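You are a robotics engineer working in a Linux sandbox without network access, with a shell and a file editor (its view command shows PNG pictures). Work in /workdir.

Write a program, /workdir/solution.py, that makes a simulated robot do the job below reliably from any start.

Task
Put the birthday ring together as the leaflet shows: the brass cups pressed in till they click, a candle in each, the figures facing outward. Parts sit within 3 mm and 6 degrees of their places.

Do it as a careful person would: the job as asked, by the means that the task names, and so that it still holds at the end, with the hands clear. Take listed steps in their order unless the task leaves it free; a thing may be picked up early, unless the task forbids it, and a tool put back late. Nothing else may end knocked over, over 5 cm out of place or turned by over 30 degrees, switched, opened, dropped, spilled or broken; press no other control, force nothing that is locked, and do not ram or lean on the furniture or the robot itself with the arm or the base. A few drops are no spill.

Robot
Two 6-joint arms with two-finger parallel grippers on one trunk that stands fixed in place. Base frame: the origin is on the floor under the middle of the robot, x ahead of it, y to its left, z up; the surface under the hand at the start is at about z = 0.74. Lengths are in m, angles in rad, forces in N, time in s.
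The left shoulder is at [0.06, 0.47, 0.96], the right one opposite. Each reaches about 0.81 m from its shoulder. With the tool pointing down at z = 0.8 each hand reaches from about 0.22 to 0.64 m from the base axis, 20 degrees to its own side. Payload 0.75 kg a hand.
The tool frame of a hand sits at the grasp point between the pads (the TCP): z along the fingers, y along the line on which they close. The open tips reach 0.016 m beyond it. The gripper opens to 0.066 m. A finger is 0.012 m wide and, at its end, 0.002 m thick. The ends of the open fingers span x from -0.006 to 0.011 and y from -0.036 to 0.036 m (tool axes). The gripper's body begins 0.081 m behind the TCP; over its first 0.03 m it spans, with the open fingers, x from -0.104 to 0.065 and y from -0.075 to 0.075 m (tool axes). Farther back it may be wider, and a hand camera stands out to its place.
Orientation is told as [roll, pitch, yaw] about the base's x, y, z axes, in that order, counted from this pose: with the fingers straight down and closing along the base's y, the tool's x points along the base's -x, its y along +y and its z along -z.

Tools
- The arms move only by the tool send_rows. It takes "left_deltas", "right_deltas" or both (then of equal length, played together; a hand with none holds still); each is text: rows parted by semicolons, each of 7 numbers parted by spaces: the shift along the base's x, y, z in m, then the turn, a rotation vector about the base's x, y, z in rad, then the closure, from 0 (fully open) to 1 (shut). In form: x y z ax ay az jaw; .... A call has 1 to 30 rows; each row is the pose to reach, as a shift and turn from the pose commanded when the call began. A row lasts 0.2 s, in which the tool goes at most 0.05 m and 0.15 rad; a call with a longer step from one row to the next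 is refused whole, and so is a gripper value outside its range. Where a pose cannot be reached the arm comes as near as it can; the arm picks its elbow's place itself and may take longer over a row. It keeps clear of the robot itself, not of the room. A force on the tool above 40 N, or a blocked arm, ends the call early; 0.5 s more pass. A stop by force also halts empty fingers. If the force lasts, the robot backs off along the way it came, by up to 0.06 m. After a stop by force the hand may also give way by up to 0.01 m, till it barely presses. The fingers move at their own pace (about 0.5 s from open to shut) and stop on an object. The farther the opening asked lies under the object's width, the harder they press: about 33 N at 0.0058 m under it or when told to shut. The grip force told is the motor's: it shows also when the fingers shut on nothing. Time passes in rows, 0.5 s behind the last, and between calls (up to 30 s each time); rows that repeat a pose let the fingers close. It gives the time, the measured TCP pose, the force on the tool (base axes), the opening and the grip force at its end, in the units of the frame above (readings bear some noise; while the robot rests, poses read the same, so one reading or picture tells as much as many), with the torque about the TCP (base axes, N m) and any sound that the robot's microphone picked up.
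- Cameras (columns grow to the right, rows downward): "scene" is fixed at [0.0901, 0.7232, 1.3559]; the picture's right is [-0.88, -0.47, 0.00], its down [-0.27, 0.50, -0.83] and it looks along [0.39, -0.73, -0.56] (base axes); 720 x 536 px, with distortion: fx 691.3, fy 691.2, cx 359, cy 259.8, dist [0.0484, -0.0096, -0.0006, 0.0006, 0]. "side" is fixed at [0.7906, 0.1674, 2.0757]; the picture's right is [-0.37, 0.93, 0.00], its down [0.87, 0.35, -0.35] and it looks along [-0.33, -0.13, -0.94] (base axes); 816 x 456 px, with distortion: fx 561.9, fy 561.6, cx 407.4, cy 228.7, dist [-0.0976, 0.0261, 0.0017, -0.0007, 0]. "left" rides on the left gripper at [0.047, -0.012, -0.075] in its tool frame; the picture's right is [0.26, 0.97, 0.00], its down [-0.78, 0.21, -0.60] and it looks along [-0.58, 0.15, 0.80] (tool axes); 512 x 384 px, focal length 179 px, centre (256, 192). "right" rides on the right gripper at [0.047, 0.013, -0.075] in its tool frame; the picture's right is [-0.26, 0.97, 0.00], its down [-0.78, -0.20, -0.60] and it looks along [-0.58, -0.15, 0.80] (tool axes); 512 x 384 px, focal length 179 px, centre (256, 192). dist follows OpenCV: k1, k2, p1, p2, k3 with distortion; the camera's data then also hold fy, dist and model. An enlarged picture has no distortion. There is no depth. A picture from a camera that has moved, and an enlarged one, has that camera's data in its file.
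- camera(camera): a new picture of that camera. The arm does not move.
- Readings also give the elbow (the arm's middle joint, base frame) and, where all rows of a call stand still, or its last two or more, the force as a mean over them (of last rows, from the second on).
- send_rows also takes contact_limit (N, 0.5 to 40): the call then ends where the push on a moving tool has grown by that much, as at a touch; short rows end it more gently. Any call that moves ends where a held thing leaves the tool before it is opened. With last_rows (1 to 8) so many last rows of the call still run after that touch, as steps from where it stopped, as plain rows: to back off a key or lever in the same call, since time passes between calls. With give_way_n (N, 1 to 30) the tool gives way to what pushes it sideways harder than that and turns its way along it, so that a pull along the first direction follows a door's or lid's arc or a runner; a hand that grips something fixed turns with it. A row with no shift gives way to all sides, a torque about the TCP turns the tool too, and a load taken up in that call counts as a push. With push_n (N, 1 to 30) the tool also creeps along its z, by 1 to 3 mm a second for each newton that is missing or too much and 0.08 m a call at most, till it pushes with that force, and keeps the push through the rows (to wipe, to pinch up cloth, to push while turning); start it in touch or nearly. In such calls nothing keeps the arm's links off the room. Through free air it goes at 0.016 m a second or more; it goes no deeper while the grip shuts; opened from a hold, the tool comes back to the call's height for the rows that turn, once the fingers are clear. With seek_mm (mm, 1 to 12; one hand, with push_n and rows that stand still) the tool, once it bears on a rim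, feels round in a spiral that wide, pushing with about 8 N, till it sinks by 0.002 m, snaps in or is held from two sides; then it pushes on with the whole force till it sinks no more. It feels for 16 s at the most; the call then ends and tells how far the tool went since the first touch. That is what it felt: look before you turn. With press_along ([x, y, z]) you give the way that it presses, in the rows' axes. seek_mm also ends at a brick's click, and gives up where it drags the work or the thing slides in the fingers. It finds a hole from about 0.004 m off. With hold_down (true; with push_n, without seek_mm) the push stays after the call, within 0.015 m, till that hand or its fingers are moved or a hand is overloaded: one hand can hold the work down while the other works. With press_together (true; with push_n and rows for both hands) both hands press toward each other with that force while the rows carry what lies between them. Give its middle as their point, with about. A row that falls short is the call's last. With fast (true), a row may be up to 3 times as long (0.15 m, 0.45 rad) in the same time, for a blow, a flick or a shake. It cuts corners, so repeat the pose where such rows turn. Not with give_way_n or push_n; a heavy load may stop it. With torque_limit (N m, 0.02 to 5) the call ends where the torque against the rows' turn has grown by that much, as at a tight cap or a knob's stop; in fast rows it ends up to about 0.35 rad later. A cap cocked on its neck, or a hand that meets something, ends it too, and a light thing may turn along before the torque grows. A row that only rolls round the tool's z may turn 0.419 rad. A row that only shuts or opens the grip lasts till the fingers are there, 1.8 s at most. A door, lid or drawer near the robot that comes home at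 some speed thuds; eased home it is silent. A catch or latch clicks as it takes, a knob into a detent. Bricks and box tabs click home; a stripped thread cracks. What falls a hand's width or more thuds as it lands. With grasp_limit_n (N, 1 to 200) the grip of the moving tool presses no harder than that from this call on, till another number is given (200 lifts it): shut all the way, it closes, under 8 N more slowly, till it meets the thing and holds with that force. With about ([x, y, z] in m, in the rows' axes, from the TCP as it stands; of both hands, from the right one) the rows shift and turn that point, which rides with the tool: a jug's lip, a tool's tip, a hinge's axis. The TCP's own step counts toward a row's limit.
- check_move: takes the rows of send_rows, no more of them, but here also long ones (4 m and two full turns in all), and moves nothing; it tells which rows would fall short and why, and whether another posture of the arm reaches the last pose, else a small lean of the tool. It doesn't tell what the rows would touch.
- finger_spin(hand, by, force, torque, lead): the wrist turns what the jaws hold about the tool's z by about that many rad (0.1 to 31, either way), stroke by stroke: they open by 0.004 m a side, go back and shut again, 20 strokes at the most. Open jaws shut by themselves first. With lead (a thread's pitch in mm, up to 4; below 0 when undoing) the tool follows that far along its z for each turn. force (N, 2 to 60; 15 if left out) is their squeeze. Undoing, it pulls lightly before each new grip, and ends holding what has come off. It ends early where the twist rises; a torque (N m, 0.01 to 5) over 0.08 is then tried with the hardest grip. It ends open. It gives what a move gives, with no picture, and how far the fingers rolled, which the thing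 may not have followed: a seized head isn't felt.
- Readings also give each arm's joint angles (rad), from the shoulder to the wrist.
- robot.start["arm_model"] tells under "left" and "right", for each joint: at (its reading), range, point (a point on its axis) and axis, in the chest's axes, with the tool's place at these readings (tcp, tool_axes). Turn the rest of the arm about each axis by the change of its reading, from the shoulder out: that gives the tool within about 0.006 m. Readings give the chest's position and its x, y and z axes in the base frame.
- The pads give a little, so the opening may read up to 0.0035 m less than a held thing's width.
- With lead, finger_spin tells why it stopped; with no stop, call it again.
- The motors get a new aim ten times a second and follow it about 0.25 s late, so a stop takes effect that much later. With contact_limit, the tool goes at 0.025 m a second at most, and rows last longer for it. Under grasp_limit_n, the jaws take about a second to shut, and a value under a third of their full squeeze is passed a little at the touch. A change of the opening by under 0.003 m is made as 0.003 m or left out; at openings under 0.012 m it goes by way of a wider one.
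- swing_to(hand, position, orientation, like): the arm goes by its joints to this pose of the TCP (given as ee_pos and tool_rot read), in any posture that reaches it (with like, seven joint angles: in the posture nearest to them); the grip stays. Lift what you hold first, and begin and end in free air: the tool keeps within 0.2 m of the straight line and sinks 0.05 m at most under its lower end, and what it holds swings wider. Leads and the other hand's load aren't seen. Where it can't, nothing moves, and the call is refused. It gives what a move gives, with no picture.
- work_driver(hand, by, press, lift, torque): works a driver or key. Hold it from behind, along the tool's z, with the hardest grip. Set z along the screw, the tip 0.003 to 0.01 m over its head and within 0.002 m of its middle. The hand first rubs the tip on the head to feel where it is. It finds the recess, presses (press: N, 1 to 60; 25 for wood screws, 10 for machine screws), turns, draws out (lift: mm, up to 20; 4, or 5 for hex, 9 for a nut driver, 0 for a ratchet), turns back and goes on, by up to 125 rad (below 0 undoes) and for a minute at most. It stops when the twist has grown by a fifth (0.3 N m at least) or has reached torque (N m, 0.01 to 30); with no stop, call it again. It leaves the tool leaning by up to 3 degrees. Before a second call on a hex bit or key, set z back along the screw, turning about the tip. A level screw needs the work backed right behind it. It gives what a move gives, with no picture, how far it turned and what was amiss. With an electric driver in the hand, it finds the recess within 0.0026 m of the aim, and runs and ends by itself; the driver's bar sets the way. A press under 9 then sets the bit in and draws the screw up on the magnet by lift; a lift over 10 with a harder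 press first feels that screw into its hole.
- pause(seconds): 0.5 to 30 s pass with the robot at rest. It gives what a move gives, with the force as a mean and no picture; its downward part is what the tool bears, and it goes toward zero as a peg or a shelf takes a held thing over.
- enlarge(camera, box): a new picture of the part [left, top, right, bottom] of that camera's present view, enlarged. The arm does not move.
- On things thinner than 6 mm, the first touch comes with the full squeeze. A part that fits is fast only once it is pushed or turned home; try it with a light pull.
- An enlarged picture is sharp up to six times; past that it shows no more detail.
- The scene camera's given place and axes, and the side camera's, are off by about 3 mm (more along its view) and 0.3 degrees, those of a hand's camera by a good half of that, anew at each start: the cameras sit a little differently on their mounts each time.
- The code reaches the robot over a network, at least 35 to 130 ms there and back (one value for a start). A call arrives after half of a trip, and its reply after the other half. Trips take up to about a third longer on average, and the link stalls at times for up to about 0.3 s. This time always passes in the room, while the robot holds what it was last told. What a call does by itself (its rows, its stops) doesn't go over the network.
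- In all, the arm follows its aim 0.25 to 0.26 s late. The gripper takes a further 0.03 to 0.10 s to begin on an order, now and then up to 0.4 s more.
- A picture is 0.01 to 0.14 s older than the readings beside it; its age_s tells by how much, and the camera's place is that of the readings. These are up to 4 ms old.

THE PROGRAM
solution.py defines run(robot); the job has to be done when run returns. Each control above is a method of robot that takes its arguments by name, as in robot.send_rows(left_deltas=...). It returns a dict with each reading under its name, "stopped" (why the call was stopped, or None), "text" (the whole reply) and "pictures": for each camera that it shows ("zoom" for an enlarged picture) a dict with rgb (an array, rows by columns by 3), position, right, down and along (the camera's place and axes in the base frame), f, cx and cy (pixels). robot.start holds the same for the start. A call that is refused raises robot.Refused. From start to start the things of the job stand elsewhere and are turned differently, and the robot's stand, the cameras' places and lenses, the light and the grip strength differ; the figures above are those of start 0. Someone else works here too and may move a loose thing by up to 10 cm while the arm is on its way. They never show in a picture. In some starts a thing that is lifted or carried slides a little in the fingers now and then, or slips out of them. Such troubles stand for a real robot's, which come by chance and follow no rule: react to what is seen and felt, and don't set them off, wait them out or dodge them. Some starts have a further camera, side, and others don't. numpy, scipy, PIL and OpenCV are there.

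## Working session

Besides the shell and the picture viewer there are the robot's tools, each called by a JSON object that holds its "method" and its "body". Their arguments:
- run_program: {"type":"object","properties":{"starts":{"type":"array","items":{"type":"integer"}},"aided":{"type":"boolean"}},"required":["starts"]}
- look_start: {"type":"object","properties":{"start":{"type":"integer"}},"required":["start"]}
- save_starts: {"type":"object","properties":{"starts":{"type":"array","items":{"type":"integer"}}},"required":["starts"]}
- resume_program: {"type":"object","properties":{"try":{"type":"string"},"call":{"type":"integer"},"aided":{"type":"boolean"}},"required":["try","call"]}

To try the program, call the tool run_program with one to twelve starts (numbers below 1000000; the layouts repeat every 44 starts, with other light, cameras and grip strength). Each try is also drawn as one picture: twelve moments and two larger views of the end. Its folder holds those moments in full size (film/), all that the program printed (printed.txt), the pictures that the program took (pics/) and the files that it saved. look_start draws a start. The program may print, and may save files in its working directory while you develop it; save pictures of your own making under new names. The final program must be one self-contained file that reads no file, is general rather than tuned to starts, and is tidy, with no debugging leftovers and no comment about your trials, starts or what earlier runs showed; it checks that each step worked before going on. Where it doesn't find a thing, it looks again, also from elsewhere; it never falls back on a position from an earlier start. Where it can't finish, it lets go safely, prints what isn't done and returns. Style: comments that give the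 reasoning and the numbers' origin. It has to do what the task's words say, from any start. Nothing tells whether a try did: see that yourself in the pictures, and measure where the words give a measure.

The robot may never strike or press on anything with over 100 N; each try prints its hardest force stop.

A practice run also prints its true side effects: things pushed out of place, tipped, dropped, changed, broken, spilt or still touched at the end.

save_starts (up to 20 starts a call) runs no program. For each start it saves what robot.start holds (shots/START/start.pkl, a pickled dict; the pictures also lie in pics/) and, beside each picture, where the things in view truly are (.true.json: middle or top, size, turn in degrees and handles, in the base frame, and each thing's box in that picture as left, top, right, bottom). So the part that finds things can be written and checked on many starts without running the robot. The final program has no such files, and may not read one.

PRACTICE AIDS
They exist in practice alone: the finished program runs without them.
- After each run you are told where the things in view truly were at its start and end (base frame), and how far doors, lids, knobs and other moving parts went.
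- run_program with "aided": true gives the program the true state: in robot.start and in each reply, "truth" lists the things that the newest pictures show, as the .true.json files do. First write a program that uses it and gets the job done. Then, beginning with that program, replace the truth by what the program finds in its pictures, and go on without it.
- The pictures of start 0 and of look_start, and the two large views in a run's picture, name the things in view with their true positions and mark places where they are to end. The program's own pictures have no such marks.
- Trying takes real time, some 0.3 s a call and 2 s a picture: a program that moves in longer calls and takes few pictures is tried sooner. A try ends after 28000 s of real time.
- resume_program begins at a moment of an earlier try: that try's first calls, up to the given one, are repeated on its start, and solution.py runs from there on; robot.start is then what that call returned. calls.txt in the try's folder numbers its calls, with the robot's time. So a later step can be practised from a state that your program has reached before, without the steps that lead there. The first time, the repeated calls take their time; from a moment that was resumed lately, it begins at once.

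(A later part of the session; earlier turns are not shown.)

```bash
cd /workdir; cat src/c_vision.py
```

```text
from b_shapes import *


# ---------------------------------------------------------------- pictures

# Hue and strength of each colour in the plane (log R/G, log B/G), with the table as white:
# hue, half width of the hue (degrees), and the strengths between which it is that colour.
COLOURS = {"blue": (134, 22, 0.20, 9), "green": (-138, 25, 0.20, 9), "yellow": (-78, 13, 0.36, 9),
           "red": (-2, 14, 0.36, 9), "brass": (-73, 15, 0.40, 9), "orange": (-48, 13, 0.48, 9),
           "pink": (17, 20, 0.20, 0.62), "purple": (63, 20, 0.22, 9), "wax": (-72, 11, 0.14, 0.42),
           "wood": (-58, 22, 0.16, 0.70)}


def chroma(rgb):
    level = np.log(rgb + 8.0)      # the 8 keeps the grain of dark pixels from counting as colour
    return level[..., 0] - level[..., 1], level[..., 2] - level[..., 1]


def likeness(rgb, colour):
    """How much white-balanced pixels look like a colour, from 0 to 1."""
    hue, width, weakest, strongest = COLOURS[colour]
    a, b = chroma(rgb)
    strength = np.hypot(a, b)
    off = np.abs(wrap(np.arctan2(b, a) - hue * DEG)) / (width * DEG)
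    return (np.clip(2.0 - 1.5 * off, 0, 1) * np.clip((strength / weakest - 0.7) / 0.6, 0, 1)
            * np.clip((1.15 - strength / strongest) / 0.3, 0, 1))


class View:
    """A picture with its camera; T takes camera axes (right, down, along) to the base frame."""

    def __init__(self, picture, white):
        self.T = pose(np.c_[picture["right"], picture["down"], picture["along"]], picture["position"])
        u, _, vt = np.linalg.svd(self.T[:3, :3])
        self.T[:3, :3] = u @ vt
        self.f = picture["f"]
        self.centre = np.array([picture["cx"], picture["cy"]]) - 0.5
        self.raw = np.asarray(picture["rgb"])
        self.size = np.array(self.raw.shape[1::-1])
        self.hidden = np.zeros(self.raw.shape[:2], np.uint8)
        self.balance(white)

    def balance(self, white):
        # Burnt-out pixels have lost the light's colour cast, so they are left as they are.
        rgb = cv2.GaussianBlur(self.raw.astype(np.float32), (0, 0), 0.6)
        burnt = np.clip((rgb.min(2, keepdims=True) - 205) / 45, 0, 1)
        self.rgb = (rgb / (white + burnt * (1 - white))).astype(np.float32)
        self.maps = {}

    def likeness(self, colour):
        if colour not in self.maps:
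            self.maps[colour] = (255 * likeness(self.rgb, colour)).astype(np.uint8)
        return self.maps[colour].astype(np.float32) / 255

    def project(self, points):
        local = (points - self.T[:3, 3]) @ self.T[:3, :3]
        return local[..., :2] / np.maximum(local[..., 2:], 0.003) * self.f + self.centre

    def depth(self, points):
        return (points - self.T[:3, 3]) @ self.T[:3, 2]

    def ray(self, pixels):
        d = (np.asarray(pixels, float) - self.centre) / self.f
        return np.concatenate([d, np.ones_like(d[..., :1])], -1) @ self.T[:3, :3].T

    def on_plane(self, pixels, z):
        d = self.ray(pixels)
        return self.T[:3, 3] + d * ((z - self.T[2, 3]) / np.minimum(d[..., 2:], -1e-3))

    def inside(self, pixels, border=0):
        return ((pixels >= border) & (pixels <= self.size - 1 - border)).all(-1)

    def sample(self, pixels, image=None):
        """The picture's values on a two-dimensional array of pixels."""
        return cv2.remap(self.rgb if image is None else image, pixels.astype(np.float32), None,
                         cv2.INTER_LINEAR, borderMode=cv2.BORDER_REPLICATE)

    def lookup(self, mask, pixels):
        u, v = np.clip(np.rint(pixels), 0, self.size - 1).astype(int).T
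        return mask[v, u] > 0

    def draw(self, solids, T):
        """The silhouette of solids at the pose T."""
        mask = np.zeros_like(self.hidden)
        eye = apply(inverse(T), self.T[:3, 3])
        for solid in solids:
            front = solid.facing(eye)
            corners = [solid.rings[i][None] for i in (0, -1) if front[i, 0]]
            for faces in corners + [solid.quads[front[1:-1]]]:
                points = apply(T, faces)
                points = points[(self.depth(points) > 0.003).all(-1)]
                pixels = np.rint(np.clip(self.project(points), -3000, 3000) * 8).astype(np.int32)
                shown = ((pixels.max(1) > 0) & (pixels.min(1) < 8 * self.size)).all(-1)
                for polygon in pixels[shown]:
                    cv2.fillPoly(mask, [polygon], 1, shift=3)
        return mask


def table_white(rgb):
    """The light's colour cast, taken from the commonest pale colour in a picture."""
    pixels = rgb[::3, ::3].reshape(-1, 3).astype(np.float32)
    pixels = pixels[(pixels.min(1) > 85) & (pixels.max(1) < 245)]
    if len(pixels) < 200:
        return np.ones(3, np.float32)
    a, b = chroma(pixels)
    near = np.hypot(a - 0.04, b + 0.06) < 0.2
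    for _ in range(4):
        if near.sum() < 100:
            return np.ones(3, np.float32)
        near = np.hypot(a - np.median(a[near]), b - np.median(b[near])) < 0.05
    return np.median(pixels[near] / pixels[near].mean(1, keepdims=True), 0)


# ---------------------------------------------------------------- fitting shapes to pictures

def spread(shift, tilt, axes=np.eye(3)):
    """Information matrix of a pose from its standard deviations along and about some axes."""
    blocks = [axes @ np.diag(1.0 / np.square(np.broadcast_to(s, 3))) @ axes.T for s in (shift, tilt)]
    return np.block([[blocks[0], np.zeros((3, 3))], [np.zeros((3, 3)), blocks[1]]])


class Body:
    """A shape whose pose is being fitted, with what was known of that pose before.

    Sunk is the length of its foot that may be hidden in a hole.
    """

    def __init__(self, kind, T, prior, sunk=-1.0):
        self.kind, self.T, self.before, self.prior, self.sunk = kind, T.copy(), T.copy(), prior, sunk
        self.count = self.matched = 0

    @property
    def score(self):
        """The share of the outline in view that lies on edges of the right colour."""
        return self.matched / max(self.count, 12)


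def outline_points(view, body, cover, low_cover, spacing=4.0):
    """Points on a body's outline: places, outward normals in the picture, and their colours.

    Cover marks the pixels where something hides the body, low_cover where only its foot.
    """
    solids = SOLIDS[body.kind]
    eye = apply(inverse(body.T), view.T[:3, 3])
    own = view.draw(solids, body.T)
    found = []
    for solid in solids:
        a, b = (apply(body.T, ends) for ends in solid.contour(eye))
        keep = (view.depth(a) > 0.01) & (view.depth(b) > 0.01)
        a, b = a[keep], b[keep]
        along = view.project(b) - view.project(a)
        length = np.minimum(norm(along), 300)
        ends = np.cumsum(length)
        if len(ends) == 0 or ends[-1] < spacing:
            continue
        at = np.arange(spacing / 2, ends[-1], max(spacing, ends[-1] / 400))
        edge = np.searchsorted(ends, at)
        points = b[edge] + (a - b)[edge] * ((ends[edge] - at) / length[edge])[:, None]
        normals = unit(along[edge])[:, ::-1] * [-1, 1]
        keep = (~view.lookup(own, view.project(points) + 2.0 * normals)
                & ((points - body.T[:3, 3]) @ body.T[:3, 2] > body.sunk))
        found.append((points[keep], normals[keep], solid.colour))
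    if body.kind in QUARTERS:
        found += [hole_points(view, body.T, hole, spacing) for hole in HOLES]
    if body.kind == "cup" and eye[2] > 0.5 * norm(eye) and view.f / norm(eye) > 2500:
        # From close above, a cup's wall mirrors what lies round it, and only its edges tell.
        points, normals, _ = found[0]
        wall = apply(inverse(body.T), points)[:, 2] < CUP_HEIGHT - 0.5 * MM
        found = [(points[wall], normals[wall], "any")]
        for radius in (CUP_RIM, CUP_MOUTH):
            out = round_about(view.f * radius / norm(eye), spacing)
            found.append((*circle_points(view, body.T, out * radius + UP * CUP_HEIGHT, out), "any"))
    result = []
    for points, normals, colour in found:
        pixels = view.project(points)
        keep = (view.inside(pixels, 4) & ~view.lookup(cover, pixels)
                & ~(view.lookup(low_cover, pixels) & (points[:, 2] < TABLE + RING_HEIGHT - 4 * MM)))
        if keep.any():
            result.append((points[keep], normals[keep], colour))
    return result


def hole_points(view, T, hole, spacing):
    """The rim of a hole's dark bore, which on the near side may hide behind the chamfer."""
    eye = apply(inverse(T), view.T[:3, 3]) - hole
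    size = view.f * HOLE_RADIUS / norm(eye)
    if eye[2] < 0.3 * norm(eye) or size < 5 or view.depth(apply(T, hole)) < 0.02:
        return np.zeros((0, 3)), np.zeros((0, 2)), "dark"
    out = round_about(size, spacing)
    upper = (out @ eye - HOLE_RADIUS > eye[2])[:, None]
    local = hole + out * HOLE_RADIUS + np.where(upper, out * CHAMFER, -UP * CHAMFER)
    return *circle_points(view, T, local, out), "dark"


def round_about(size, spacing):
    """Level directions that are evenly spaced round a circle of this radius in pixels."""
    angle = np.linspace(0, 2 * np.pi, int(np.clip(2 * np.pi * size / spacing, 8, 48)), endpoint=False)
    return np.c_[np.cos(angle), np.sin(angle), 0 * angle]


def circle_points(view, T, local, out):
    points = apply(T, local)
    along = view.project(apply(T, local + 0.1 * MM * cross(UP, out))) - view.project(points)
    return points, unit(along)[:, ::-1] * [-1, 1]


def find_edges(view, pixels, normals, colour, reach):
    """For each outline point, the distance along its normal to the best edge, and its quality."""
    half = 2
    step = max(reach / 24, 1.0)
    count = int(np.ceil(reach / step))
    t = np.arange(-count - half - 1, count + half + 2) * step
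    line = pixels[:, None] + t[None, :, None] * normals[:, None]
    across = (normals[:, ::-1] * [-1, 1])[:, None]
    rgb = (view.sample(line - across) + view.sample(line) + view.sample(line + across)) / 3
    index = np.arange(half + 1, len(t) - half - 1)
    inner, outer = rgb[:, index - half], rgb[:, index + half]
    level = np.log(rgb + 12)
    slope = norm(level[:, index + 1] - level[:, index - 1])
    strength = slope / (slope + 0.12)
    if colour == "any":
        quality = strength ** 2
    elif colour == "dark":
        fits = np.clip((np.log(outer.sum(-1) + 30) - np.log(inner.sum(-1) + 30)) / 0.25, 0, 1)
        quality = strength * fits
    else:
        like = likeness(rgb, colour)
        within = np.maximum(like[:, index - half], like[:, index - half - 1])
        beyond = np.minimum(like[:, index + half], like[:, index + half + 1])
        # Against a background of a like colour only the edge itself tells, so it counts less.
        quality = strength * within * (1 - 0.7 * beyond)
    best = np.argmax(quality * (1 - 0.35 * (t[index] / (count * step)) ** 2), 1)
    rows = np.arange(len(best))
    # The edge lies where the blend from the inner to the outer colour changes fastest.
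    blend = (rgb * unit(outer - inner)[rows, best][:, None]).sum(-1)
    rise = np.maximum(np.diff(blend, axis=1), 0)
    window = index[best][:, None] + np.arange(-half, half)
    weight = rise[rows[:, None], window] ** 2 + 1e-9
    offset = ((t[window] + step / 2) * weight).sum(1) / weight.sum(1)
    return offset, quality[rows, best]


def fit(views, bodies, camera_prior=None, others=(), reaches=(12, 6, 3, 3)):
    """Move the bodies, and the camera if it has a prior, till outlines lie on the edges seen.

    With a camera prior, all views come from one place. The search narrows through reaches (pixels).
    Others are (kind, pose) of things that may stand in front. Returns the information matrix.
    """
    start = views[0].T.copy()
    size = 6 * (len(bodies) + 1)
    for reach in reaches:
        matches = []
        for view in views:
            eye = view.T[:3, 3]
            things = [(b.kind, b.T, b) for b in bodies] + [(kind, T, None) for kind, T in others]
            things.sort(key=lambda thing: nearness(thing[0], thing[1], eye))
            cover = view.hidden.copy()
            masks = [view.draw(SOLIDS[kind], T) for kind, T, _ in things]
            low = [lies_low(kind, T) for kind, T, _ in things]
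            for i, (_, _, body) in enumerate(things):
                if body is not None:
                    low_cover = sum((mask for j, mask in enumerate(masks) if low[i] and low[j] and j != i),
                                    np.zeros_like(cover))
                    for points, normals, colour in outline_points(view, body, cover, low_cover):
                        pixels = view.project(points)
                        offset, quality = find_edges(view, pixels, normals, colour, reach)
                        matches.append((view, body, apply(inverse(body.T), points), normals,
                                        pixels + offset[:, None] * normals, quality))
                if not low[i]:
                    cover |= cv2.dilate(masks[i], np.ones((5, 5), np.uint8))
        for softness in (0.6, 0.3, 0.15):
            H, g = np.zeros((size, size)), np.zeros(size)
            H[:6, :6] = np.eye(6) * 1e14 if camera_prior is None else camera_prior
            g[:6] = -H[:6, :6] @ difference(views[0].T, start)
            for i, body in enumerate(bodies):
                k = slice(6 * i + 6, 6 * i + 12)
                H[k, k], g[k] = body.prior, -body.prior @ difference(body.T, body.before)
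                body.count = body.matched = 0
            for view, body, local, normals, edges, quality in matches:
                points = apply(body.T, local)
                pixels = view.project(points)
                miss = ((edges - pixels) * normals).sum(1)
                slant = ((pixels - view.centre) * normals).sum(1, keepdims=True)
                push = np.c_[normals * view.f, -slant] @ view.T[:3, :3].T / view.depth(points)[:, None]
                J = np.c_[-push, -cross(points - view.T[:3, 3], push),
                          push, cross(points - body.T[:3, 3], push)]
                # An edge is good to about a pixel, and a shape to 0.2 mm; neighbours err alike.
                grain = np.hypot(0.7, 0.2 * MM * view.f / view.depth(points))
                scale = np.maximum(grain, softness * reach)
                weight = (np.clip((quality - 0.08) / 0.3, 0, 1) / (1 + (miss / scale) ** 2) ** 2
                          / (2 * scale) ** 2)
                # Glare and rounded edges make a whole outline up to 0.3 mm too wide or narrow,
                # which must not be taken for distance; so what that explains is left out.
                swell = 0.25 * MM * view.f / view.depth(points)
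                weighted = J.T * weight
                weighted -= np.outer(weighted @ swell, weight * swell) / (1 + weight @ swell ** 2)
                k = np.r_[0:6, 6 * bodies.index(body) + 6 + np.arange(6)]
                H[np.ix_(k, k)] += weighted @ J
                g[k] += weighted @ miss
                body.count += len(miss)
                body.matched += int(((np.abs(miss) < 2 * grain) & (quality > 0.15)).sum())
            step = np.linalg.solve(H, g)
            if camera_prior is not None:
                camera = nudged(views[0].T, step[:6])
                for view in views:
                    view.T = camera
            for i, body in enumerate(bodies):
                body.T = nudged(body.T, step[6 * i + 6:6 * i + 12])
    return H


def lies_low(kind, T):
    return kind in QUARTERS and T[2, 3] < TABLE + 4 * MM


def nearness(kind, T, eye):
    """Sorts things from front to back; quarters on the table lie under everything else."""
    if lies_low(kind, T):
        return 10.0
    return norm(T[:2, 3] - eye[:2]) - 5 * max(T[2, 3] - TABLE, 0)
```

```bash
cd /workdir; cat src/d_arm.py
```

```text
from c_vision import *


# ---------------------------------------------------------------- the arms
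# Link lengths, joint ranges and the camera's mount are those of robot.start["arm_model"] and of
# the data sheet. The left arm is the mirror image of the right one.

UPPER_ARM, FOREARM, WRIST = 0.30585, 0.300, 0.1997
ELBOW_CRANK = 0.19595              # the upper arm's own bend
MOUNT = pose(np.array([[-0.2560, -0.7758, -0.5767], [0.9667, -0.2055, -0.1527],
                       [0.0, -0.5966, 0.8025]]), (0.0472, 0.01245, -0.0755))
# Inside the joints' ranges, and clear of a straight elbow or wrist: with the elbow under 0.75 rad
# its friction alone reads as nearly the 40 N that stop a move.
LOWEST = np.array([-1.3, -1.0, 0.75, -2.2, 0.3, -2.98])
HIGHEST = np.array([2.0, 1.18, 2.7, 2.2, 2.14, 2.98])
EASY_ELBOW = 0.9                   # bent this far, the elbow's friction reads as 30 N at the most
# Friction keeps each joint this far behind its aim (rad), and the arm hangs this far under it,
# with the wrist 0.45 m out. At the shoulder both grow with the reach, by the second row a metre.
DRAG = np.array([[2.5, 21.0, 10.0, 2.5, 5.5, 4.0], [0, 24.0, 0, 0, 0, 0]]) * 1e-3
SAG = np.array([[0.0, 23.0, 6.0, 0.0, 0.5, 0.0], [0, 53.0, 0, 0, 0, 0]]) * 1e-3
# The torque with which each joint follows its aim (N m per rad), from its lag under a push. The
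# elbow's friction bears half of what comes on it, so it counts as twice as stiff as it is.
STIFFNESS = np.array([43.0, 265.0, 450.0, 24.0, 45.0, 10.0])


class Trouble(Exception):
    """A step did not go as planned; the text says how."""


class Arm:
    """One arm. Poses are true ones, as far as errors holds what its readings get wrong."""

    def __init__(self, robot, name):
        self.robot, self.name = robot, name
        self.side = 1 if name == "right" else -1
        self.shoulder = np.array([0.06, -0.47 * self.side, 0.96])
        mirror = np.diag([1.0, self.side, 1.0, 1.0])
        self.mount = mirror @ MOUNT @ np.diag([self.side, 1.0, 1.0, 1.0])
        self.calibrate(np.zeros(18))
        self.drag, self.sag = DRAG.copy(), SAG.copy()
        self.white = np.ones(3, np.float32)
        self.jaw, self.clicked = 0.0, False
        self.lens = [robot.start["pictures"][name][key] for key in ("f", "cx", "cy")]
        self.read(robot.start)
        self.aim, self.stop = self.q, None

    def calibrate(self, errors):
        """Errors: six of the joints' zeros, six of the shoulder's pose, six of the camera's."""
        self.errors = errors
        self.base = nudged(pose(None, self.shoulder), errors[6:12]) @ pose(None, -self.shoulder)
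        self.eye = nudged(self.mount, errors[12:])

    def reading(self, q):
        """The tool's pose that the robot reads, or is told, at these joint angles."""
        waist = rot_z(self.side * q[0])
        forearm = waist @ rot_y(q[1] + q[2])
        R = forearm @ rot_z(self.side * q[3]) @ rot_y(q[4]) @ rot_z(self.side * q[5])
        elbow = self.shoulder + waist @ rot_y(q[1] + ELBOW_CRANK)[:, 2] * UPPER_ARM
        return pose(R, elbow + forearm[:, 2] * FOREARM + R[:, 2] * WRIST)

    def angles(self, T, elbow=ELBOW_CRANK):
        """The inverse of reading, elbow up; the wrist stays in the reach of this elbow angle."""
        x, y, z = (T[..., :3, 3] - T[..., :3, 2] * WRIST - self.shoulder).T
        reach = UPPER_ARM ** 2 + FOREARM ** 2 + 2 * UPPER_ARM * FOREARM * np.cos(elbow - ELBOW_CRANK)
        waist, out = np.arctan2(y, x), np.minimum(np.hypot(x, y), np.sqrt(np.abs(reach - z ** 2)))
        cosine = (out ** 2 + z ** 2 - UPPER_ARM ** 2 - FOREARM ** 2) / (2 * UPPER_ARM * FOREARM)
        bend = np.arccos(np.clip(cosine, -1, 1))
        rise = np.arctan2(out, z) - np.arctan2(FOREARM * np.sin(bend), UPPER_ARM + FOREARM * np.cos(bend))
        M = rot_y(-rise - bend) @ rot_z(-waist) @ T[..., :3, :3]
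        return np.stack([self.side * waist, rise - ELBOW_CRANK, bend + ELBOW_CRANK,
                         self.side * np.arctan2(M[..., 1, 2], M[..., 0, 2]),
                         np.arccos(np.clip(M[..., 2, 2], -1, 1)),
                         self.side * np.arctan2(M[..., 2, 1], -M[..., 2, 0])], -1)

    def tool(self, q):
        return self.base @ self.reading(q + self.errors[:6])

    def joints(self, T, elbow=0.5):
        q = self.angles(inverse(self.base) @ T, elbow + self.errors[2]) - self.errors[:6]
        q[..., 5] = wrap(q[..., 5])
        return q

    def reaches(self, T, margin=0.0):
        q = self.joints(T)
        return ((q >= LOWEST + margin) & (q <= HIGHEST - margin)).all(-1)

    @property
    def T(self):
        return self.tool(self.q)

    def read(self, reply):
        # The pose is told in finer steps than the joints are, so the joints are taken from it.
        roll, pitch, yaw = reply[self.name + "_tool_rot"]
        self.q = self.angles(pose(rot_z(yaw) @ rot_y(pitch) @ rot_x(roll) @ DOWN,
                                  reply[self.name + "_ee_pos"]))
        self.width = reply[self.name + "_gripper_width"]
        self.clicked |= any(sound in str(reply.get("heard")) for sound in ("snap", "click"))
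        self.reply = reply

    def swing(self, q):
        """Aim at these joint angles in absolute terms, which rows, being relative, cannot do."""
        T = self.reading(q)
        R = T[:3, :3] @ DOWN
        angles = [np.arctan2(R[2, 1], R[2, 2]), -np.arcsin(R[2, 0]), np.arctan2(R[1, 0], R[0, 0])]
        try:
            self.read(self.robot.swing_to(hand=self.name, position=T[:3, 3].tolist(),
                                          orientation=[float(a) for a in angles],
                                          like=np.insert(q, 2, 0.0).tolist()))
        except self.robot.Refused:
            q = self.q
        self.aim = self.q if self.reply["stopped"] else q

    def play(self, aims):
        """Send the joints through these aims. Returns whether they ran without a stop."""
        steps = []
        for aim in aims:
            last = steps[-1] if steps else self.aim
            step = difference(self.reading(aim), self.reading(last))
            count = int(max(norm(step[:3]) / 0.036, norm(step[3:]) / 0.12)) + 1
            steps += [last + (aim - last) * (i + 1) / count for i in range(count)]
        for first in range(0, len(steps), 24):
            chunk, origin = steps[first:first + 24], self.reading(self.aim)
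            rows = "; ".join(" ".join(f"{v:.5f}" for v in (*difference(self.reading(q), origin), self.jaw))
                             for q in chunk)
            self.read(self.robot.send_rows(**{self.name + "_deltas": rows}))
            self.aim, self.stop = chunk[-1], self.reply["stopped"]
            if self.stop:
                # A stop leaves the aim somewhere along the rows, so it is set anew.
                self.swing(self.aim_for(np.zeros(6)))
                return False
        return True

    def lag(self, q, way):
        """How far each joint's aim is from it while it turns this way (1 or -1) or rests (0)."""
        out = UPPER_ARM * np.sin(q[1] + ELBOW_CRANK) + FOREARM * np.sin(q[1] + q[2])
        return np.array([1, out - 0.45]) @ (way * self.drag - self.sag)

    def follow(self, path):
        """Move the joints along a path, aiming ahead of it by what their friction holds back."""
        path = np.array(path)
        moves = np.diff(np.vstack([self.q, path]), axis=0)
        way, travelled, aims = np.zeros(6), np.zeros(6), []
        for q, move in zip(path, moves):
            # A joint turns about only for more than the 1.5 mrad step of its encoder.
            travelled = np.where(move * travelled < 0, move, travelled + move)
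            way = np.where(np.abs(travelled) > 1.2e-3, np.sign(travelled), way)
            aims.append(q + self.lag(q, way))
        # The slack is taken up first, so that all joints set off together.
        first = path[min(2, len(path) - 1)] - self.q
        if not self.play([self.q + self.lag(self.q, np.sign(first) * (np.abs(first) > 1.2e-3))] + aims):
            return False
        # Each arm has its own friction, which is learnt a little from every move.
        more = np.clip(self.aim - self.q - self.lag(self.q, way), -DRAG[0], DRAG[0]) * np.abs(way)
        self.drag[0] += 0.12 * more * way
        self.sag[0] -= 0.12 * more
        return True

    def line(self, start, end, step=0.02, elbow=0.5):
        """Joint angles along a straight line between two poses, as near as the arm reaches."""
        whole = difference(end, start)
        count = int(max(norm(whole[:3]) / step, norm(whole[3:]) / 0.1)) + 1
        poses = np.array([nudged(start, whole * (i + 1) / count) for i in range(count)])
        return list(np.clip(self.joints(poses, elbow), LOWEST - 0.08, HIGHEST + 0.04))

    def upward(self, T, height, step=0.02):
        """A line straight up, but drawn in by some millimetres where it would stretch the elbow."""
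        return self.line(T, shifted(T, UP * height), step, min(self.joints(T)[2], EASY_ELBOW))

    def glide(self, T, step=0.02):
        return self.follow(self.line(self.T, T, step))

    def lift(self, height):
        return self.follow(self.upward(self.T, height, 0.006))

    def slopes(self, point):
        """How a point of the tool moves, and how the tool turns, with each joint."""
        at = pose(None, point)
        return np.array([difference(self.tool(self.q + step) @ at, self.T @ at)
                         for step in np.eye(6) * 1e-5]).T / 1e-5

    def aim_for(self, step):
        """The aim for a small step; joints that are to stay aim at the middle of their slack."""
        return self.q + step + self.lag(self.q, np.sign(step))

    def nudge(self, step, still=()):
        """A correction. A joint that rests further behind its aim than expected has that much more
        friction, so the step is added to that aim. The joints named as still keep theirs."""
        aim = self.aim_for(step)
        aim = np.where((self.aim + step - aim) * step > 0, self.aim + step, aim)
        aim[list(still)] = self.aim[list(still)]
        return self.play([aim])

    def relax(self):
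        return self.play([self.aim_for(np.zeros(6))])

    def dip(self, T, point, span=0.0):
        """Lower a point of the tool through where it is at the pose T, true to about 0.7 mm.

        Joints that set off together stick and slip by a millimetre or two. So the waist and the
        elbow line up 7 mm higher, and the shoulder alone goes down. A feature that spans some
        length has to be turned right as well.
        """
        hover = self.joints(T)
        hover[1] += 7 * MM / self.slopes(point)[2, 1]
        if not self.follow(list(np.linspace(self.q, hover, 5)[1:])):
            return False
        at, used = pose(None, point), [0, 1, 2, 5][:3 + (span > 0)]
        for nudges_left in range(7, -1, -1):
            J, miss = self.slopes(point), difference(T @ at, self.T @ at)
            left = miss - J[:, 1] * miss[2] / J[2, 1]
            if norm(left[:2]) + span * abs(left[5]) < 0.6 * MM + span * 0.004 or not nudges_left:
                break
            step = np.zeros(6)
            step[used] = np.linalg.solve(J[np.ix_(used, used)], miss[used])
            if not self.nudge(step * (np.abs(step) > [0.0005, 0, 0.001, 0, 0, 0.002]), still=[1]):
                return False
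        aim = self.aim_for(np.eye(6)[1] * (miss[2] - 3 * MM) / J[2, 1])
        return self.play([(self.aim + aim) / 2, aim])

    def sink(self, depth):
        """Go straight down, giving way sideways, till something bears the tool or by this depth.

        The arm gives 1 mm for each newton, so steps of 8 mm press with 8 N at the most.
        """
        floor = self.T[2, 3] - depth
        while self.T[2, 3] > floor:
            before = self.T
            step = self.joints(shifted(before, -UP * 8 * MM)) - self.q
            aim = self.aim_for(step * [0, 1, 0, 0, 0, 0]) + step * [1, 0, 1, 1, 1, 1]
            if not self.play([aim - step / 2, aim]):
                return False
            if before[2, 3] - self.T[2, 3] < 3 * MM:
                break
        return True

    def press(self, point, force):
        """Press a point of the tool straight down with a force, and ease off again."""
        step = self.slopes(point)[:3].T @ (-UP * force) / STIFFNESS
        touch = self.aim_for(step * [0, 1, 0, 0, 0, 0]) - step * [0, 1, 0, 0, 0, 0]
        self.play([touch + step * share for share in (0.2, 0.4, 0.6, 0.8, 1, 1, 1, 1, 0.5, 0)])

    def set_jaw(self, width):
        self.jaw = float(np.clip(1 - width / OPEN, 0, 1))
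        return self.play([self.aim])

    def picture(self, box):
        return self.robot.enlarge(camera=self.name, box=[int(v) for v in box])["pictures"]["zoom"]

    def wide_view(self):
        """The upper half of the camera's view, which the fingers leave free, at twice the size."""
        left, right = self.picture((0, 0, 256, 192)), self.picture((256, 0, 512, 192))
        return HandView(self, dict(left, rgb=np.hstack([left["rgb"], right["rgb"]])))

    def close_view(self, points, border=12 * MM):
        """A picture enlarged, by four times at most, to what lies round these points."""
        local = apply(inverse(self.T @ self.eye), points)
        depth = np.maximum(local[:, 2:], 0.03)
        f, size = self.lens[0], np.array([512, 384])
        low = np.clip(((local[:, :2] - border) / depth * f).min(0) + self.lens[1:], 0, size)
        high = np.clip(((local[:, :2] + border) / depth * f).max(0) + self.lens[1:], 0, size)
        extent = np.ceil(128 * max(((high - low) / size).max(), 0.25)) * np.array([4, 3])
        corner = np.clip(np.rint((low + high - extent) / 2), 0, size - extent)
        return HandView(self, self.picture((*corner, *(corner + extent))))


def evenly(start, end):
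    """Joint angles that go evenly from start to end."""
    count = int((np.abs(end - start) / [0.05, 0.05, 0.05, 0.09, 0.09, 0.09]).max()) + 1
    return list(np.linspace(start, end, count + 1)[1:])


class HandView(View):
    """A picture from a hand's camera, in which the fingers hide their part."""

    def __init__(self, arm, picture):
        super().__init__(picture, arm.white)
        self.arm, self.q, self.width = arm, arm.q, arm.width
        self.place()

    def place(self):
        """Put the camera where the arm's calibration has it."""
        tool = self.arm.tool(self.q)
        self.T = tool @ self.arm.eye
        fingers = self.draw(finger_solids(self.width), tool)
        self.hidden = cv2.dilate(fingers, np.ones((2 * int(self.f / 90) + 1,) * 2, np.uint8))

    @property
    def tool(self):
        """The tool's pose that goes with the camera's, which a fit may have corrected."""
        return self.T @ inverse(self.arm.eye)


def tool_axes(yaw, lean=0.0, toward=0.0):
    """Fingers down with the camera behind them as seen along yaw, then leant to point toward."""
    return turn(lean * np.array([np.sin(toward), -np.cos(toward), 0])) @ rot_z(yaw) @ DOWN
```

```bash
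cd /workdir; cat src/e_finding.py src/f_table.py
```

```text
from d_arm import *


# ---------------------------------------------------------------- finding the parts

CELL = 3 * MM
LAYERS = np.array([4, 11, 19, 28, 38, 49, 61]) * MM      # heights over the table
AREA = (np.array([0.14, -0.52]), np.array([0.82, 0.52]))  # all that the hands can reach on it


def grid_points(area, z):
    x, y = np.meshgrid(*(np.arange(low, high, CELL) for low, high in zip(*area)), indexing="ij")
    return np.stack([x, y, np.full_like(x, z)], -1)


def seen_at(view, points, image, hidden):
    """A picture's values at a grid of points, and weights that are zero where it shows none."""
    pixels = view.project(points)
    depth = view.depth(points)
    shown = view.inside(pixels, 1) & (depth > 0.02) & (view.sample(pixels, hidden) == 0)
    # Pictures count by their sharpness, up to the half millimetre per pixel that is of use.
    return view.sample(pixels, image), shown * np.minimum(view.f / np.maximum(depth, 0.02) / 2000, 1) ** 2


def colour_volume(views, colour, area, layers, known=()):
    """How far the views agree on a colour in each cell of space; things known hide their part."""
    total = weights = 0.0
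    for view in views:
        hidden = view.hidden.copy()
        for kind, T in known:
            hidden |= cv2.dilate(view.draw(SOLIDS[kind], T), np.ones((3, 3), np.uint8))
        points = np.concatenate([grid_points(area, TABLE + z) for z in layers])
        like, weight = seen_at(view, points, view.likeness(colour), hidden)
        total, weights = total + like * weight, weights + weight
    # A cell that no picture shows speaks neither for the colour nor against it.
    volume = (total + 0.3 * 0.02) / (weights + 0.02)
    return volume.reshape(len(layers), -1, volume.shape[1])


def proposals(views, kind, area=AREA, known=(), on_ring=False, least=0.45):
    """Poses of a part that are filled with its colour: for one place after another, the best few."""
    layers = LAYERS[1:2] if kind in QUARTERS else LAYERS
    volume = colour_volume(views, SOLIDS[kind][0].colour, area, layers, known)
    seeds = np.argwhere(volume.max(0) > 0.55)
    volume = np.pad(volume, ((0, 0), (30, 30), (30, 30)))
    options, ways, scores = [], [], []
    for way, rest in enumerate(resting_poses(kind, on_ring)):
        standing = abs(rest[2, 2]) > 0.9 and kind not in QUARTERS
        for yaw in range(0, 360 if not standing else 180 if kind in FIGURES else 1, 10):
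            T = pose(rot_z(yaw * DEG)) @ rest
            core = apply(T, CORES[kind])
            middle = np.zeros(2) if kind in QUARTERS else core[:, :2].mean(0)
            cells = seeds[:, None] + 30 + np.rint((core[:, :2] - middle) / CELL).astype(int)
            layer = np.abs(core[:, 2:] - TABLE - layers).argmin(1)
            scores.append(volume[layer, cells[..., 0], cells[..., 1]].mean(1))
            options.append(shifted(T, np.r_[-middle, 0]))
            ways.append(way)
    scores = np.array(scores)
    apart = 70 * MM if kind in QUARTERS else 30 * MM if kind in FIGURES else 20 * MM
    while scores.size and scores.max() > least:
        near = norm(seeds - seeds[scores.max(0).argmax()]) * CELL < apart
        best, chosen = scores[:, near].max(1), []
        for i in np.argsort(-best):
            alike = [options[j] for j in chosen if ways[j] == ways[i]]
            if (best[i] > 0.75 * best.max() and len(alike) < 2
                    and all(norm(difference(options[i], T)[3:]) > 35 * DEG for T in alike)):
                chosen.append(i)
        # Where a pose fits over a patch of cells, the patch's middle is taken.
        places = [area[0] + seeds[near][scores[i, near] > best[i] - 0.03].mean(0) * CELL for i in chosen]
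        yield best.max(), [shifted(options[i], np.r_[place, 0]) for i, place in zip(chosen, places)]
        scores[:, near] = 0


def resting_body(kind, T, shift=5 * MM, yaw=15 * DEG):
    """A body for a part that rests on the table, where only a candle has room to lean."""
    standing = abs(T[2, 2]) > 0.9
    rise, tip = (0.2 * MM, 0.1 * DEG) if standing and kind != "candle" else (2 * MM, 2 * DEG)
    sunk = 15 * MM if standing and kind == "candle" else -1.0
    return Body(kind, T, spread([shift, shift, rise], [tip, tip, yaw]), sunk)


def showing(views, kind, T, most=5):
    """The views that show a part best."""
    def worth(view):
        core = apply(T, CORES[kind])
        pixels = view.project(core)
        share = np.mean(view.inside(pixels, 2) & ~view.lookup(view.hidden, pixels) & (view.depth(core) > 0.02))
        return share ** 2 * view.f / norm(core.mean(0) - view.T[:3, 3]) * (share > 0.3)

    return [view for view in sorted(views, key=worth, reverse=True)[:most] if worth(view) > 0]


def find(views, kind, area=AREA, known=(), on_ring=False):
    """Parts of a kind that the views show, as fitted bodies, the surest first."""
    found = []
    for _, (colour_score, poses) in zip(range(30), proposals(views, kind, area, known, on_ring)):
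        bodies = [resting_body(kind, T) for T in poses]
        chosen = showing(views, kind, poses[0])
        if not chosen:
            continue
        for body in bodies:
            reach = 4 * MM * max(view.f / view.depth(body.T[:3, 3]) for view in chosen)
            fit(chosen, [body], None, known, (max(reach, 5), max(reach / 2, 4), 3))
        best = max(bodies, key=lambda body: body.score)
        best.colour_score = colour_score
        found.append(best)
    return sorted(found, key=lambda body: -body.score * body.colour_score)


# ---------------------------------------------------------------- calibrating the arms
# The hands lie some degrees from where they are read, mostly through the joints' zeros. Seeing
# the same parts from many postures gives those zeros, and the parts' places along with them.

ERROR_SPREAD = np.r_[0.025, 0.010, 0.010, 0.055, 0.055, 0.055, [4 * MM] * 3, [0.005] * 3,
                     [0.7 * MM] * 3, [0.004] * 3]


def camera_shift(views):
    """How far a camera sits from its nominal place, from where it sees the open fingertips."""
    shifts = []
    for view in views:
        view.T, view.hidden = view.arm.mount, np.zeros_like(view.hidden)
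        tips = Body("fingertips", np.eye(4), spread(2.5 * MM, 1e-4))
        fit([view], [tips], reaches=(24, 12, 6, 3))
        shifts.append((tips.matched, -tips.T[:3, 3]))
    shifts.sort(key=lambda item: -item[0])
    return np.median([shift for _, shift in shifts[:len(shifts) // 2 + 1]], 0)


class Sighting:
    """A part's pose as one picture alone has it, and how well that picture tells it."""

    def __init__(self, view, index, body, information):
        self.view, self.index, self.camera, self.T = view, index, view.T, body.T
        sight = body.T[:3, 3] - view.T[:3, 3]
        # A blurred outline seems a little too large or small, which spoils the distance of small
        # parts; the readings themselves are good to half a millimetre and a tenth of a degree.
        blur = np.r_[sight * (0.004 if body.kind in QUARTERS else 0.05), np.zeros(3)]
        noise = np.diag(np.r_[[0.7 * MM] * 3, [0.003] * 3] ** 2)
        self.information = np.linalg.inv(np.linalg.inv(information) + np.outer(blur, blur) + noise)


def sighting(view, index, kind, T, others, slack):
    """Fit a part to one picture, from a pose that may be off by slack; None if it does not fit."""
    tip = 0.1 if kind in QUARTERS else 0.03
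    body = Body(kind, T, spread(2 * slack, [tip, tip, 0.15]), resting_body(kind, T).sunk)
    reach = slack * view.f / view.depth(T[:3, 3])
    H = fit([view], [body], None, others, [r for r in (reach, reach * 0.6, reach * 0.3) if r > 4] + [4, 3])
    if body.score > 0.6 and body.matched > (40 if kind in QUARTERS else 12):
        return Sighting(view, index, body, H[6:, 6:] - 0.9 * body.prior)
    return None


def adjust(arms, sightings, parts, centres):
    """Solve for the arms' errors, which scatter about centres, and the poses of parts."""
    base = 18 * len(arms)
    for round_ in range(8):
        size = base + 6 * len(parts)
        H, g = np.zeros((size, size)), np.zeros(size)
        for i, arm in enumerate(arms):
            k = slice(18 * i, 18 * i + 18)
            H[k, k], g[k] = np.diag(ERROR_SPREAD ** -2), (centres[i] - arm.errors) / ERROR_SPREAD ** 2
        for i, part in enumerate(parts):
            k = slice(base + 6 * i, base + 6 * i + 6)
            H[k, k], g[k] = part.prior, -part.prior @ difference(part.T, part.before)
        slopes = {view: camera_slopes(view) for view in {s.view for s in sightings}}
        for s in sightings:
            camera, slope = slopes[s.view]
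            T = parts[s.index].T
            miss = difference(s.camera @ inverse(camera) @ T, s.T)
            moved = np.vstack([slope[:3] + cross(slope[3:].T, T[:3, 3] - camera[:3, 3]).T, slope[3:]])
            J = np.c_[-moved, np.eye(6)]
            # The first rounds forgive much; the later ones leave out what does not agree.
            W = s.information / (1 + miss @ s.information @ miss / (9 * 4.0 ** max(4 - round_, 0)))
            k = np.r_[18 * arms.index(s.view.arm) + np.arange(18), base + 6 * s.index + np.arange(6)]
            H[np.ix_(k, k)] += J.T @ W @ J
            g[k] -= J.T @ W @ miss
        step = np.linalg.solve(H, g)
        for i, arm in enumerate(arms):
            arm.calibrate(arm.errors + step[18 * i:18 * i + 18])
        for i, part in enumerate(parts):
            part.T = nudged(part.T, step[base + 6 * i:base + 6 * i + 6])


def camera_slopes(view):
    """A view's camera pose, and how it changes with each of its arm's errors."""
    arm, errors = view.arm, view.arm.errors
    poses = []
    for step in np.vstack([np.eye(18) * 1e-5, np.zeros(18)]):
        arm.calibrate(errors + step)
        poses.append(arm.tool(view.q) @ arm.eye)
    return poses[-1], np.array([difference(T, poses[-1]) for T in poses[:-1]]).T / 1e-5


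def first_sightings(views):
    """The quarters as each picture alone shows them, before the arms are calibrated."""
    sightings = []
    for view in views:
        for index, kind in enumerate(QUARTERS):
            for _, (_, poses) in zip(range(2), proposals([view], kind, least=0.65)):
                sightings.append(sighting(view, index, kind, poses[0], (), 12 * MM))
    return [s for s in sightings if s is not None]


def calibrate(arms, views):
    """Find the arms' errors and the four quarters; None if a quarter was not seen."""
    centres = []
    for arm in arms:
        own = [view for view in views if view.arm is arm]
        arm.white = np.median([table_white(view.raw) for view in own], 0)
        for view in own:
            view.balance(arm.white)
        centres.append(np.r_[np.zeros(12), camera_shift(own), np.zeros(3)])
        arm.calibrate(centres[-1])
        for view in own:
            view.place()
    sightings, parts = first_sightings(views), []
    for index, kind in enumerate(QUARTERS):
        poses = [s.T for s in sightings if s.index == index]
        if len(poses) < 2:
            return None
        # The sighting nearest to the others starts each quarter off, so stray ones do not.
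        T = min(poses, key=lambda T: sum(min(norm(T[:2, 3] - U[:2, 3]), 0.06) for U in poses))
        parts.append(resting_body(kind, flat(*T[:2, 3], yaw_of(T)), 0.1, 1.0))
    for slack in (6 * MM, 3 * MM, None):
        adjust(arms, sightings, parts, centres)
        for view in views:
            view.place()
        if slack:
            sightings = [sighting(view, index, part.kind, part.T,
                                  [(other.kind, other.T) for other in parts if other is not part], slack)
                         for index, part in enumerate(parts)
                         for view in showing(views, part.kind, part.T, len(views))]
            sightings = [s for s in sightings if s is not None]
    return parts
from e_finding import *


# ---------------------------------------------------------------- what else is on the table

LEAFLET_SIZE = np.array([420, 305]) * MM     # A3 on a stand that leans back by 30 degrees
LEAFLET_AXES = rot_y(30 * DEG) @ np.array([[0, 0, -1], [-1, 0, 0], [0, 1, 0.0]])
# Patches of plain colour in its drawings: mm right of its middle and up from the table.
LEAFLET_SPOTS = {"blue": [(-178, 222), (-153, 232), (-130, 230), (88, 76), (101, 78)],
                 "green": [(-81, 228), (-74, 208), (71, 48), (76, 35), (-135, 45)],
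                 "yellow": [(45, 206), (75, 211), (88, 25), (112, 28), (-100, 23)],
                 "red": [(175, 240), (181, 222), (124, 58), (118, 70), (-70, 52)]}


def find_leaflet(views):
    """The leaflet's pose (x right, y up its face, z out of it), or None if no view shows it."""
    def match(places):
        score = 0.0
        for colour, spots in LEAFLET_SPOTS.items():
            x, y, z = (np.array(spots) * MM @ LEAFLET_AXES[:, :2].T).T
            c, s = np.cos(places[:, 2:]), np.sin(places[:, 2:])
            points = np.stack([places[:, :1] + c * x - s * y, places[:, 1:2] + s * x + c * y,
                               TABLE + z + 0 * c], -1)
            seen = [seen_at(view, points, view.likeness(colour), view.hidden) for view in views]
            score += (sum(like * weight for like, weight in seen)
                      / (sum(weight for _, weight in seen) + 0.02)).mean(1)
        return score / len(LEAFLET_SPOTS)

    place, span = np.array([0.65, 0.0, 0.0]), np.array([0.15, 0.3, 12 * DEG])
    for steps in (np.array([8 * MM, 8 * MM, 4 * DEG]), np.array([2 * MM, 2 * MM, 0.7 * DEG])):
        axes = [np.arange(-reach, reach + step / 2, step) for reach, step in zip(span, steps)]
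        places = place + np.stack(np.meshgrid(*axes), -1).reshape(-1, 3)
        score = match(places)
        place, span = places[score > 0.95 * score.max()].mean(0), 1.5 * steps
    return flat(*place) @ pose(LEAFLET_AXES) if score.max() > 0.4 else None


def bareness(view):
    """How much each pixel looks like the bare table: pale, and not much darker than in a shadow."""
    light = view.rgb.mean(2)
    pale = np.clip((0.20 - np.hypot(*chroma(view.rgb))) / 0.08, 0, 1)
    usual = np.percentile(light[(pale > 0.5) & (view.hidden == 0)], 70) if pale.any() else 255
    return (pale * np.clip((light / usual - 0.22) / 0.1, 0, 1)).astype(np.float32)


class Table:
    """Where the table top is bare, and how high the racks and other people's things stand on it."""

    def __init__(self, views, parts):
        self.leaflet = find_leaflet(views)
        points = grid_points(AREA, TABLE + LAYERS[0])
        self.cells = points[..., :2]
        total, weights, clear = 0.01, 0.01, []
        for view in views:
            known = np.zeros_like(view.hidden)
            for kind, T in parts:
                known |= cv2.dilate(view.draw(SOLIDS[kind], T), np.ones((7, 7), np.uint8))
            bare = bareness(view)
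            clear.append(cv2.erode(np.max([bare, view.likeness("wood"), known], 0), np.ones((5, 5))))
            bare, weight = seen_at(view, points, bare, view.hidden | known)
            total, weights = total + bare * np.sqrt(weight), weights + np.sqrt(weight)
        covered = total / weights < 0.6

        # The floor shows along the map's near border; thin dark lines, like the joint to the
        # next table, must not tie other things to it.
        solid = ndimage.binary_opening(np.pad(covered, 2, "edge"), np.ones((4, 4)))[2:-2, 2:-2]
        labels, _ = ndimage.label(solid)
        floor = np.isin(labels, labels[0][labels[0] > 0])
        behind = np.zeros_like(floor)
        if self.leaflet is not None:
            behind = leaflet_distance(self.leaflet, points) < 3 * MM
        rim = ndimage.binary_dilation(floor, iterations=5)     # it lies in the robot's shadow
        taken = ndimage.binary_opening(covered & ~rim & ~behind, np.ones((3, 3)))

        # The wooden racks are boards 20 mm thick. Above that, the space over a taken cell is
        # empty from where one view sees the table, a board or a known part through it.
        steps = np.arange(22, 200, 4) * MM
        stacks = points[taken][:, None] * [1, 1, 0] + np.outer(TABLE + steps, UP)
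        empty = np.zeros(stacks.shape[:2], bool)
        for view, image in zip(views, clear):
            bare, weight = seen_at(view, stacks, image, view.hidden)
            empty |= (bare > 0.7) & (weight > 0)
        empty[:, -1] = True
        self.heights = np.zeros(taken.shape)
        self.heights[taken] = steps[empty.argmax(1)]

        under_parts = np.zeros_like(covered)
        for kind, T in parts:
            for x, y, radius, _ in columns(kind, T):
                under_parts |= norm(self.cells - [x, y]) < radius + 12 * MM
        self.bare = ((weights > 0.06) | under_parts) & ~taken & ~floor & ~behind
        self.room = ndimage.distance_transform_edt(np.pad(self.bare, 1))[1:-1, 1:-1] * CELL
        tops = ndimage.maximum_filter(self.heights, 2, origin=-1)[::2, ::2]
        self.columns = np.c_[self.cells[::2, ::2][tops > 0] + CELL / 2,
                             np.full((tops > 0).sum(), CELL), TABLE + tops[tops > 0]]

    def room_at(self, places):
        """The radius of the bare patch round each of these places."""
        index = np.clip(np.rint((places - AREA[0]) / CELL).astype(int), 0, np.array(self.room.shape) - 1)
        return self.room[index[..., 0], index[..., 1]]


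def leaflet_distance(leaflet, points):
    """Distance from the leaflet and from the space behind it that its stand takes up."""
    u, v, out = np.moveaxis(apply(inverse(leaflet), points), -1, 0)
    beyond = np.maximum([np.abs(u) - LEAFLET_SIZE[0] / 2, v - LEAFLET_SIZE[1], out], 0)
    return np.sqrt((beyond ** 2).sum(0))


def columns(kind, T):
    """A part as upright cylinders that contain it: rows of x, y, radius and top."""
    if kind in QUARTERS:
        angle = np.linspace(-42, 42, 13) * DEG
        spine = np.vstack([np.c_[r * np.sin(angle), r * np.cos(angle) - 82, 0 * angle + 18]
                           for r in (69, 82, 95)] + [[64.3, -30.4, 18]])
        return np.insert(apply(T, spine * MM), 2, 9.5 * MM, axis=1)
    if kind in FIGURES and T[2, 2] > 0.9:
        half, top = corners(kind).max(0)[::2]
        spine = apply(T, [(x, 0, top) for x in np.linspace(-1, 1, 5) * (half - 5 * MM)] + [(0, 0, 17 * MM)])
        return np.insert(spine, 2, [7 * MM] * 5 + [11 * MM], axis=1)
    if abs(T[2, 2]) > 0.9:
        radius, top = corners(kind).max(0)[::2]
        ends = apply(T, np.outer([0, 0.5, 1], UP * top))
        return np.c_[ends[:, :2], [radius] * 3, np.maximum(ends[:, 2], ends[[0, 0, 2], 2])]
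    # A lying part is covered by thin columns over its corners and its core.
    points = apply(T, np.vstack([corners(kind), CORES[kind]]))
    cells = np.unique(np.rint(points[:, :2] / (5 * MM)), axis=0) * 5 * MM
    return np.c_[cells, np.tile([6 * MM if kind == "candle" else 4 * MM, points[:, 2].max()], (len(cells), 1))]
```

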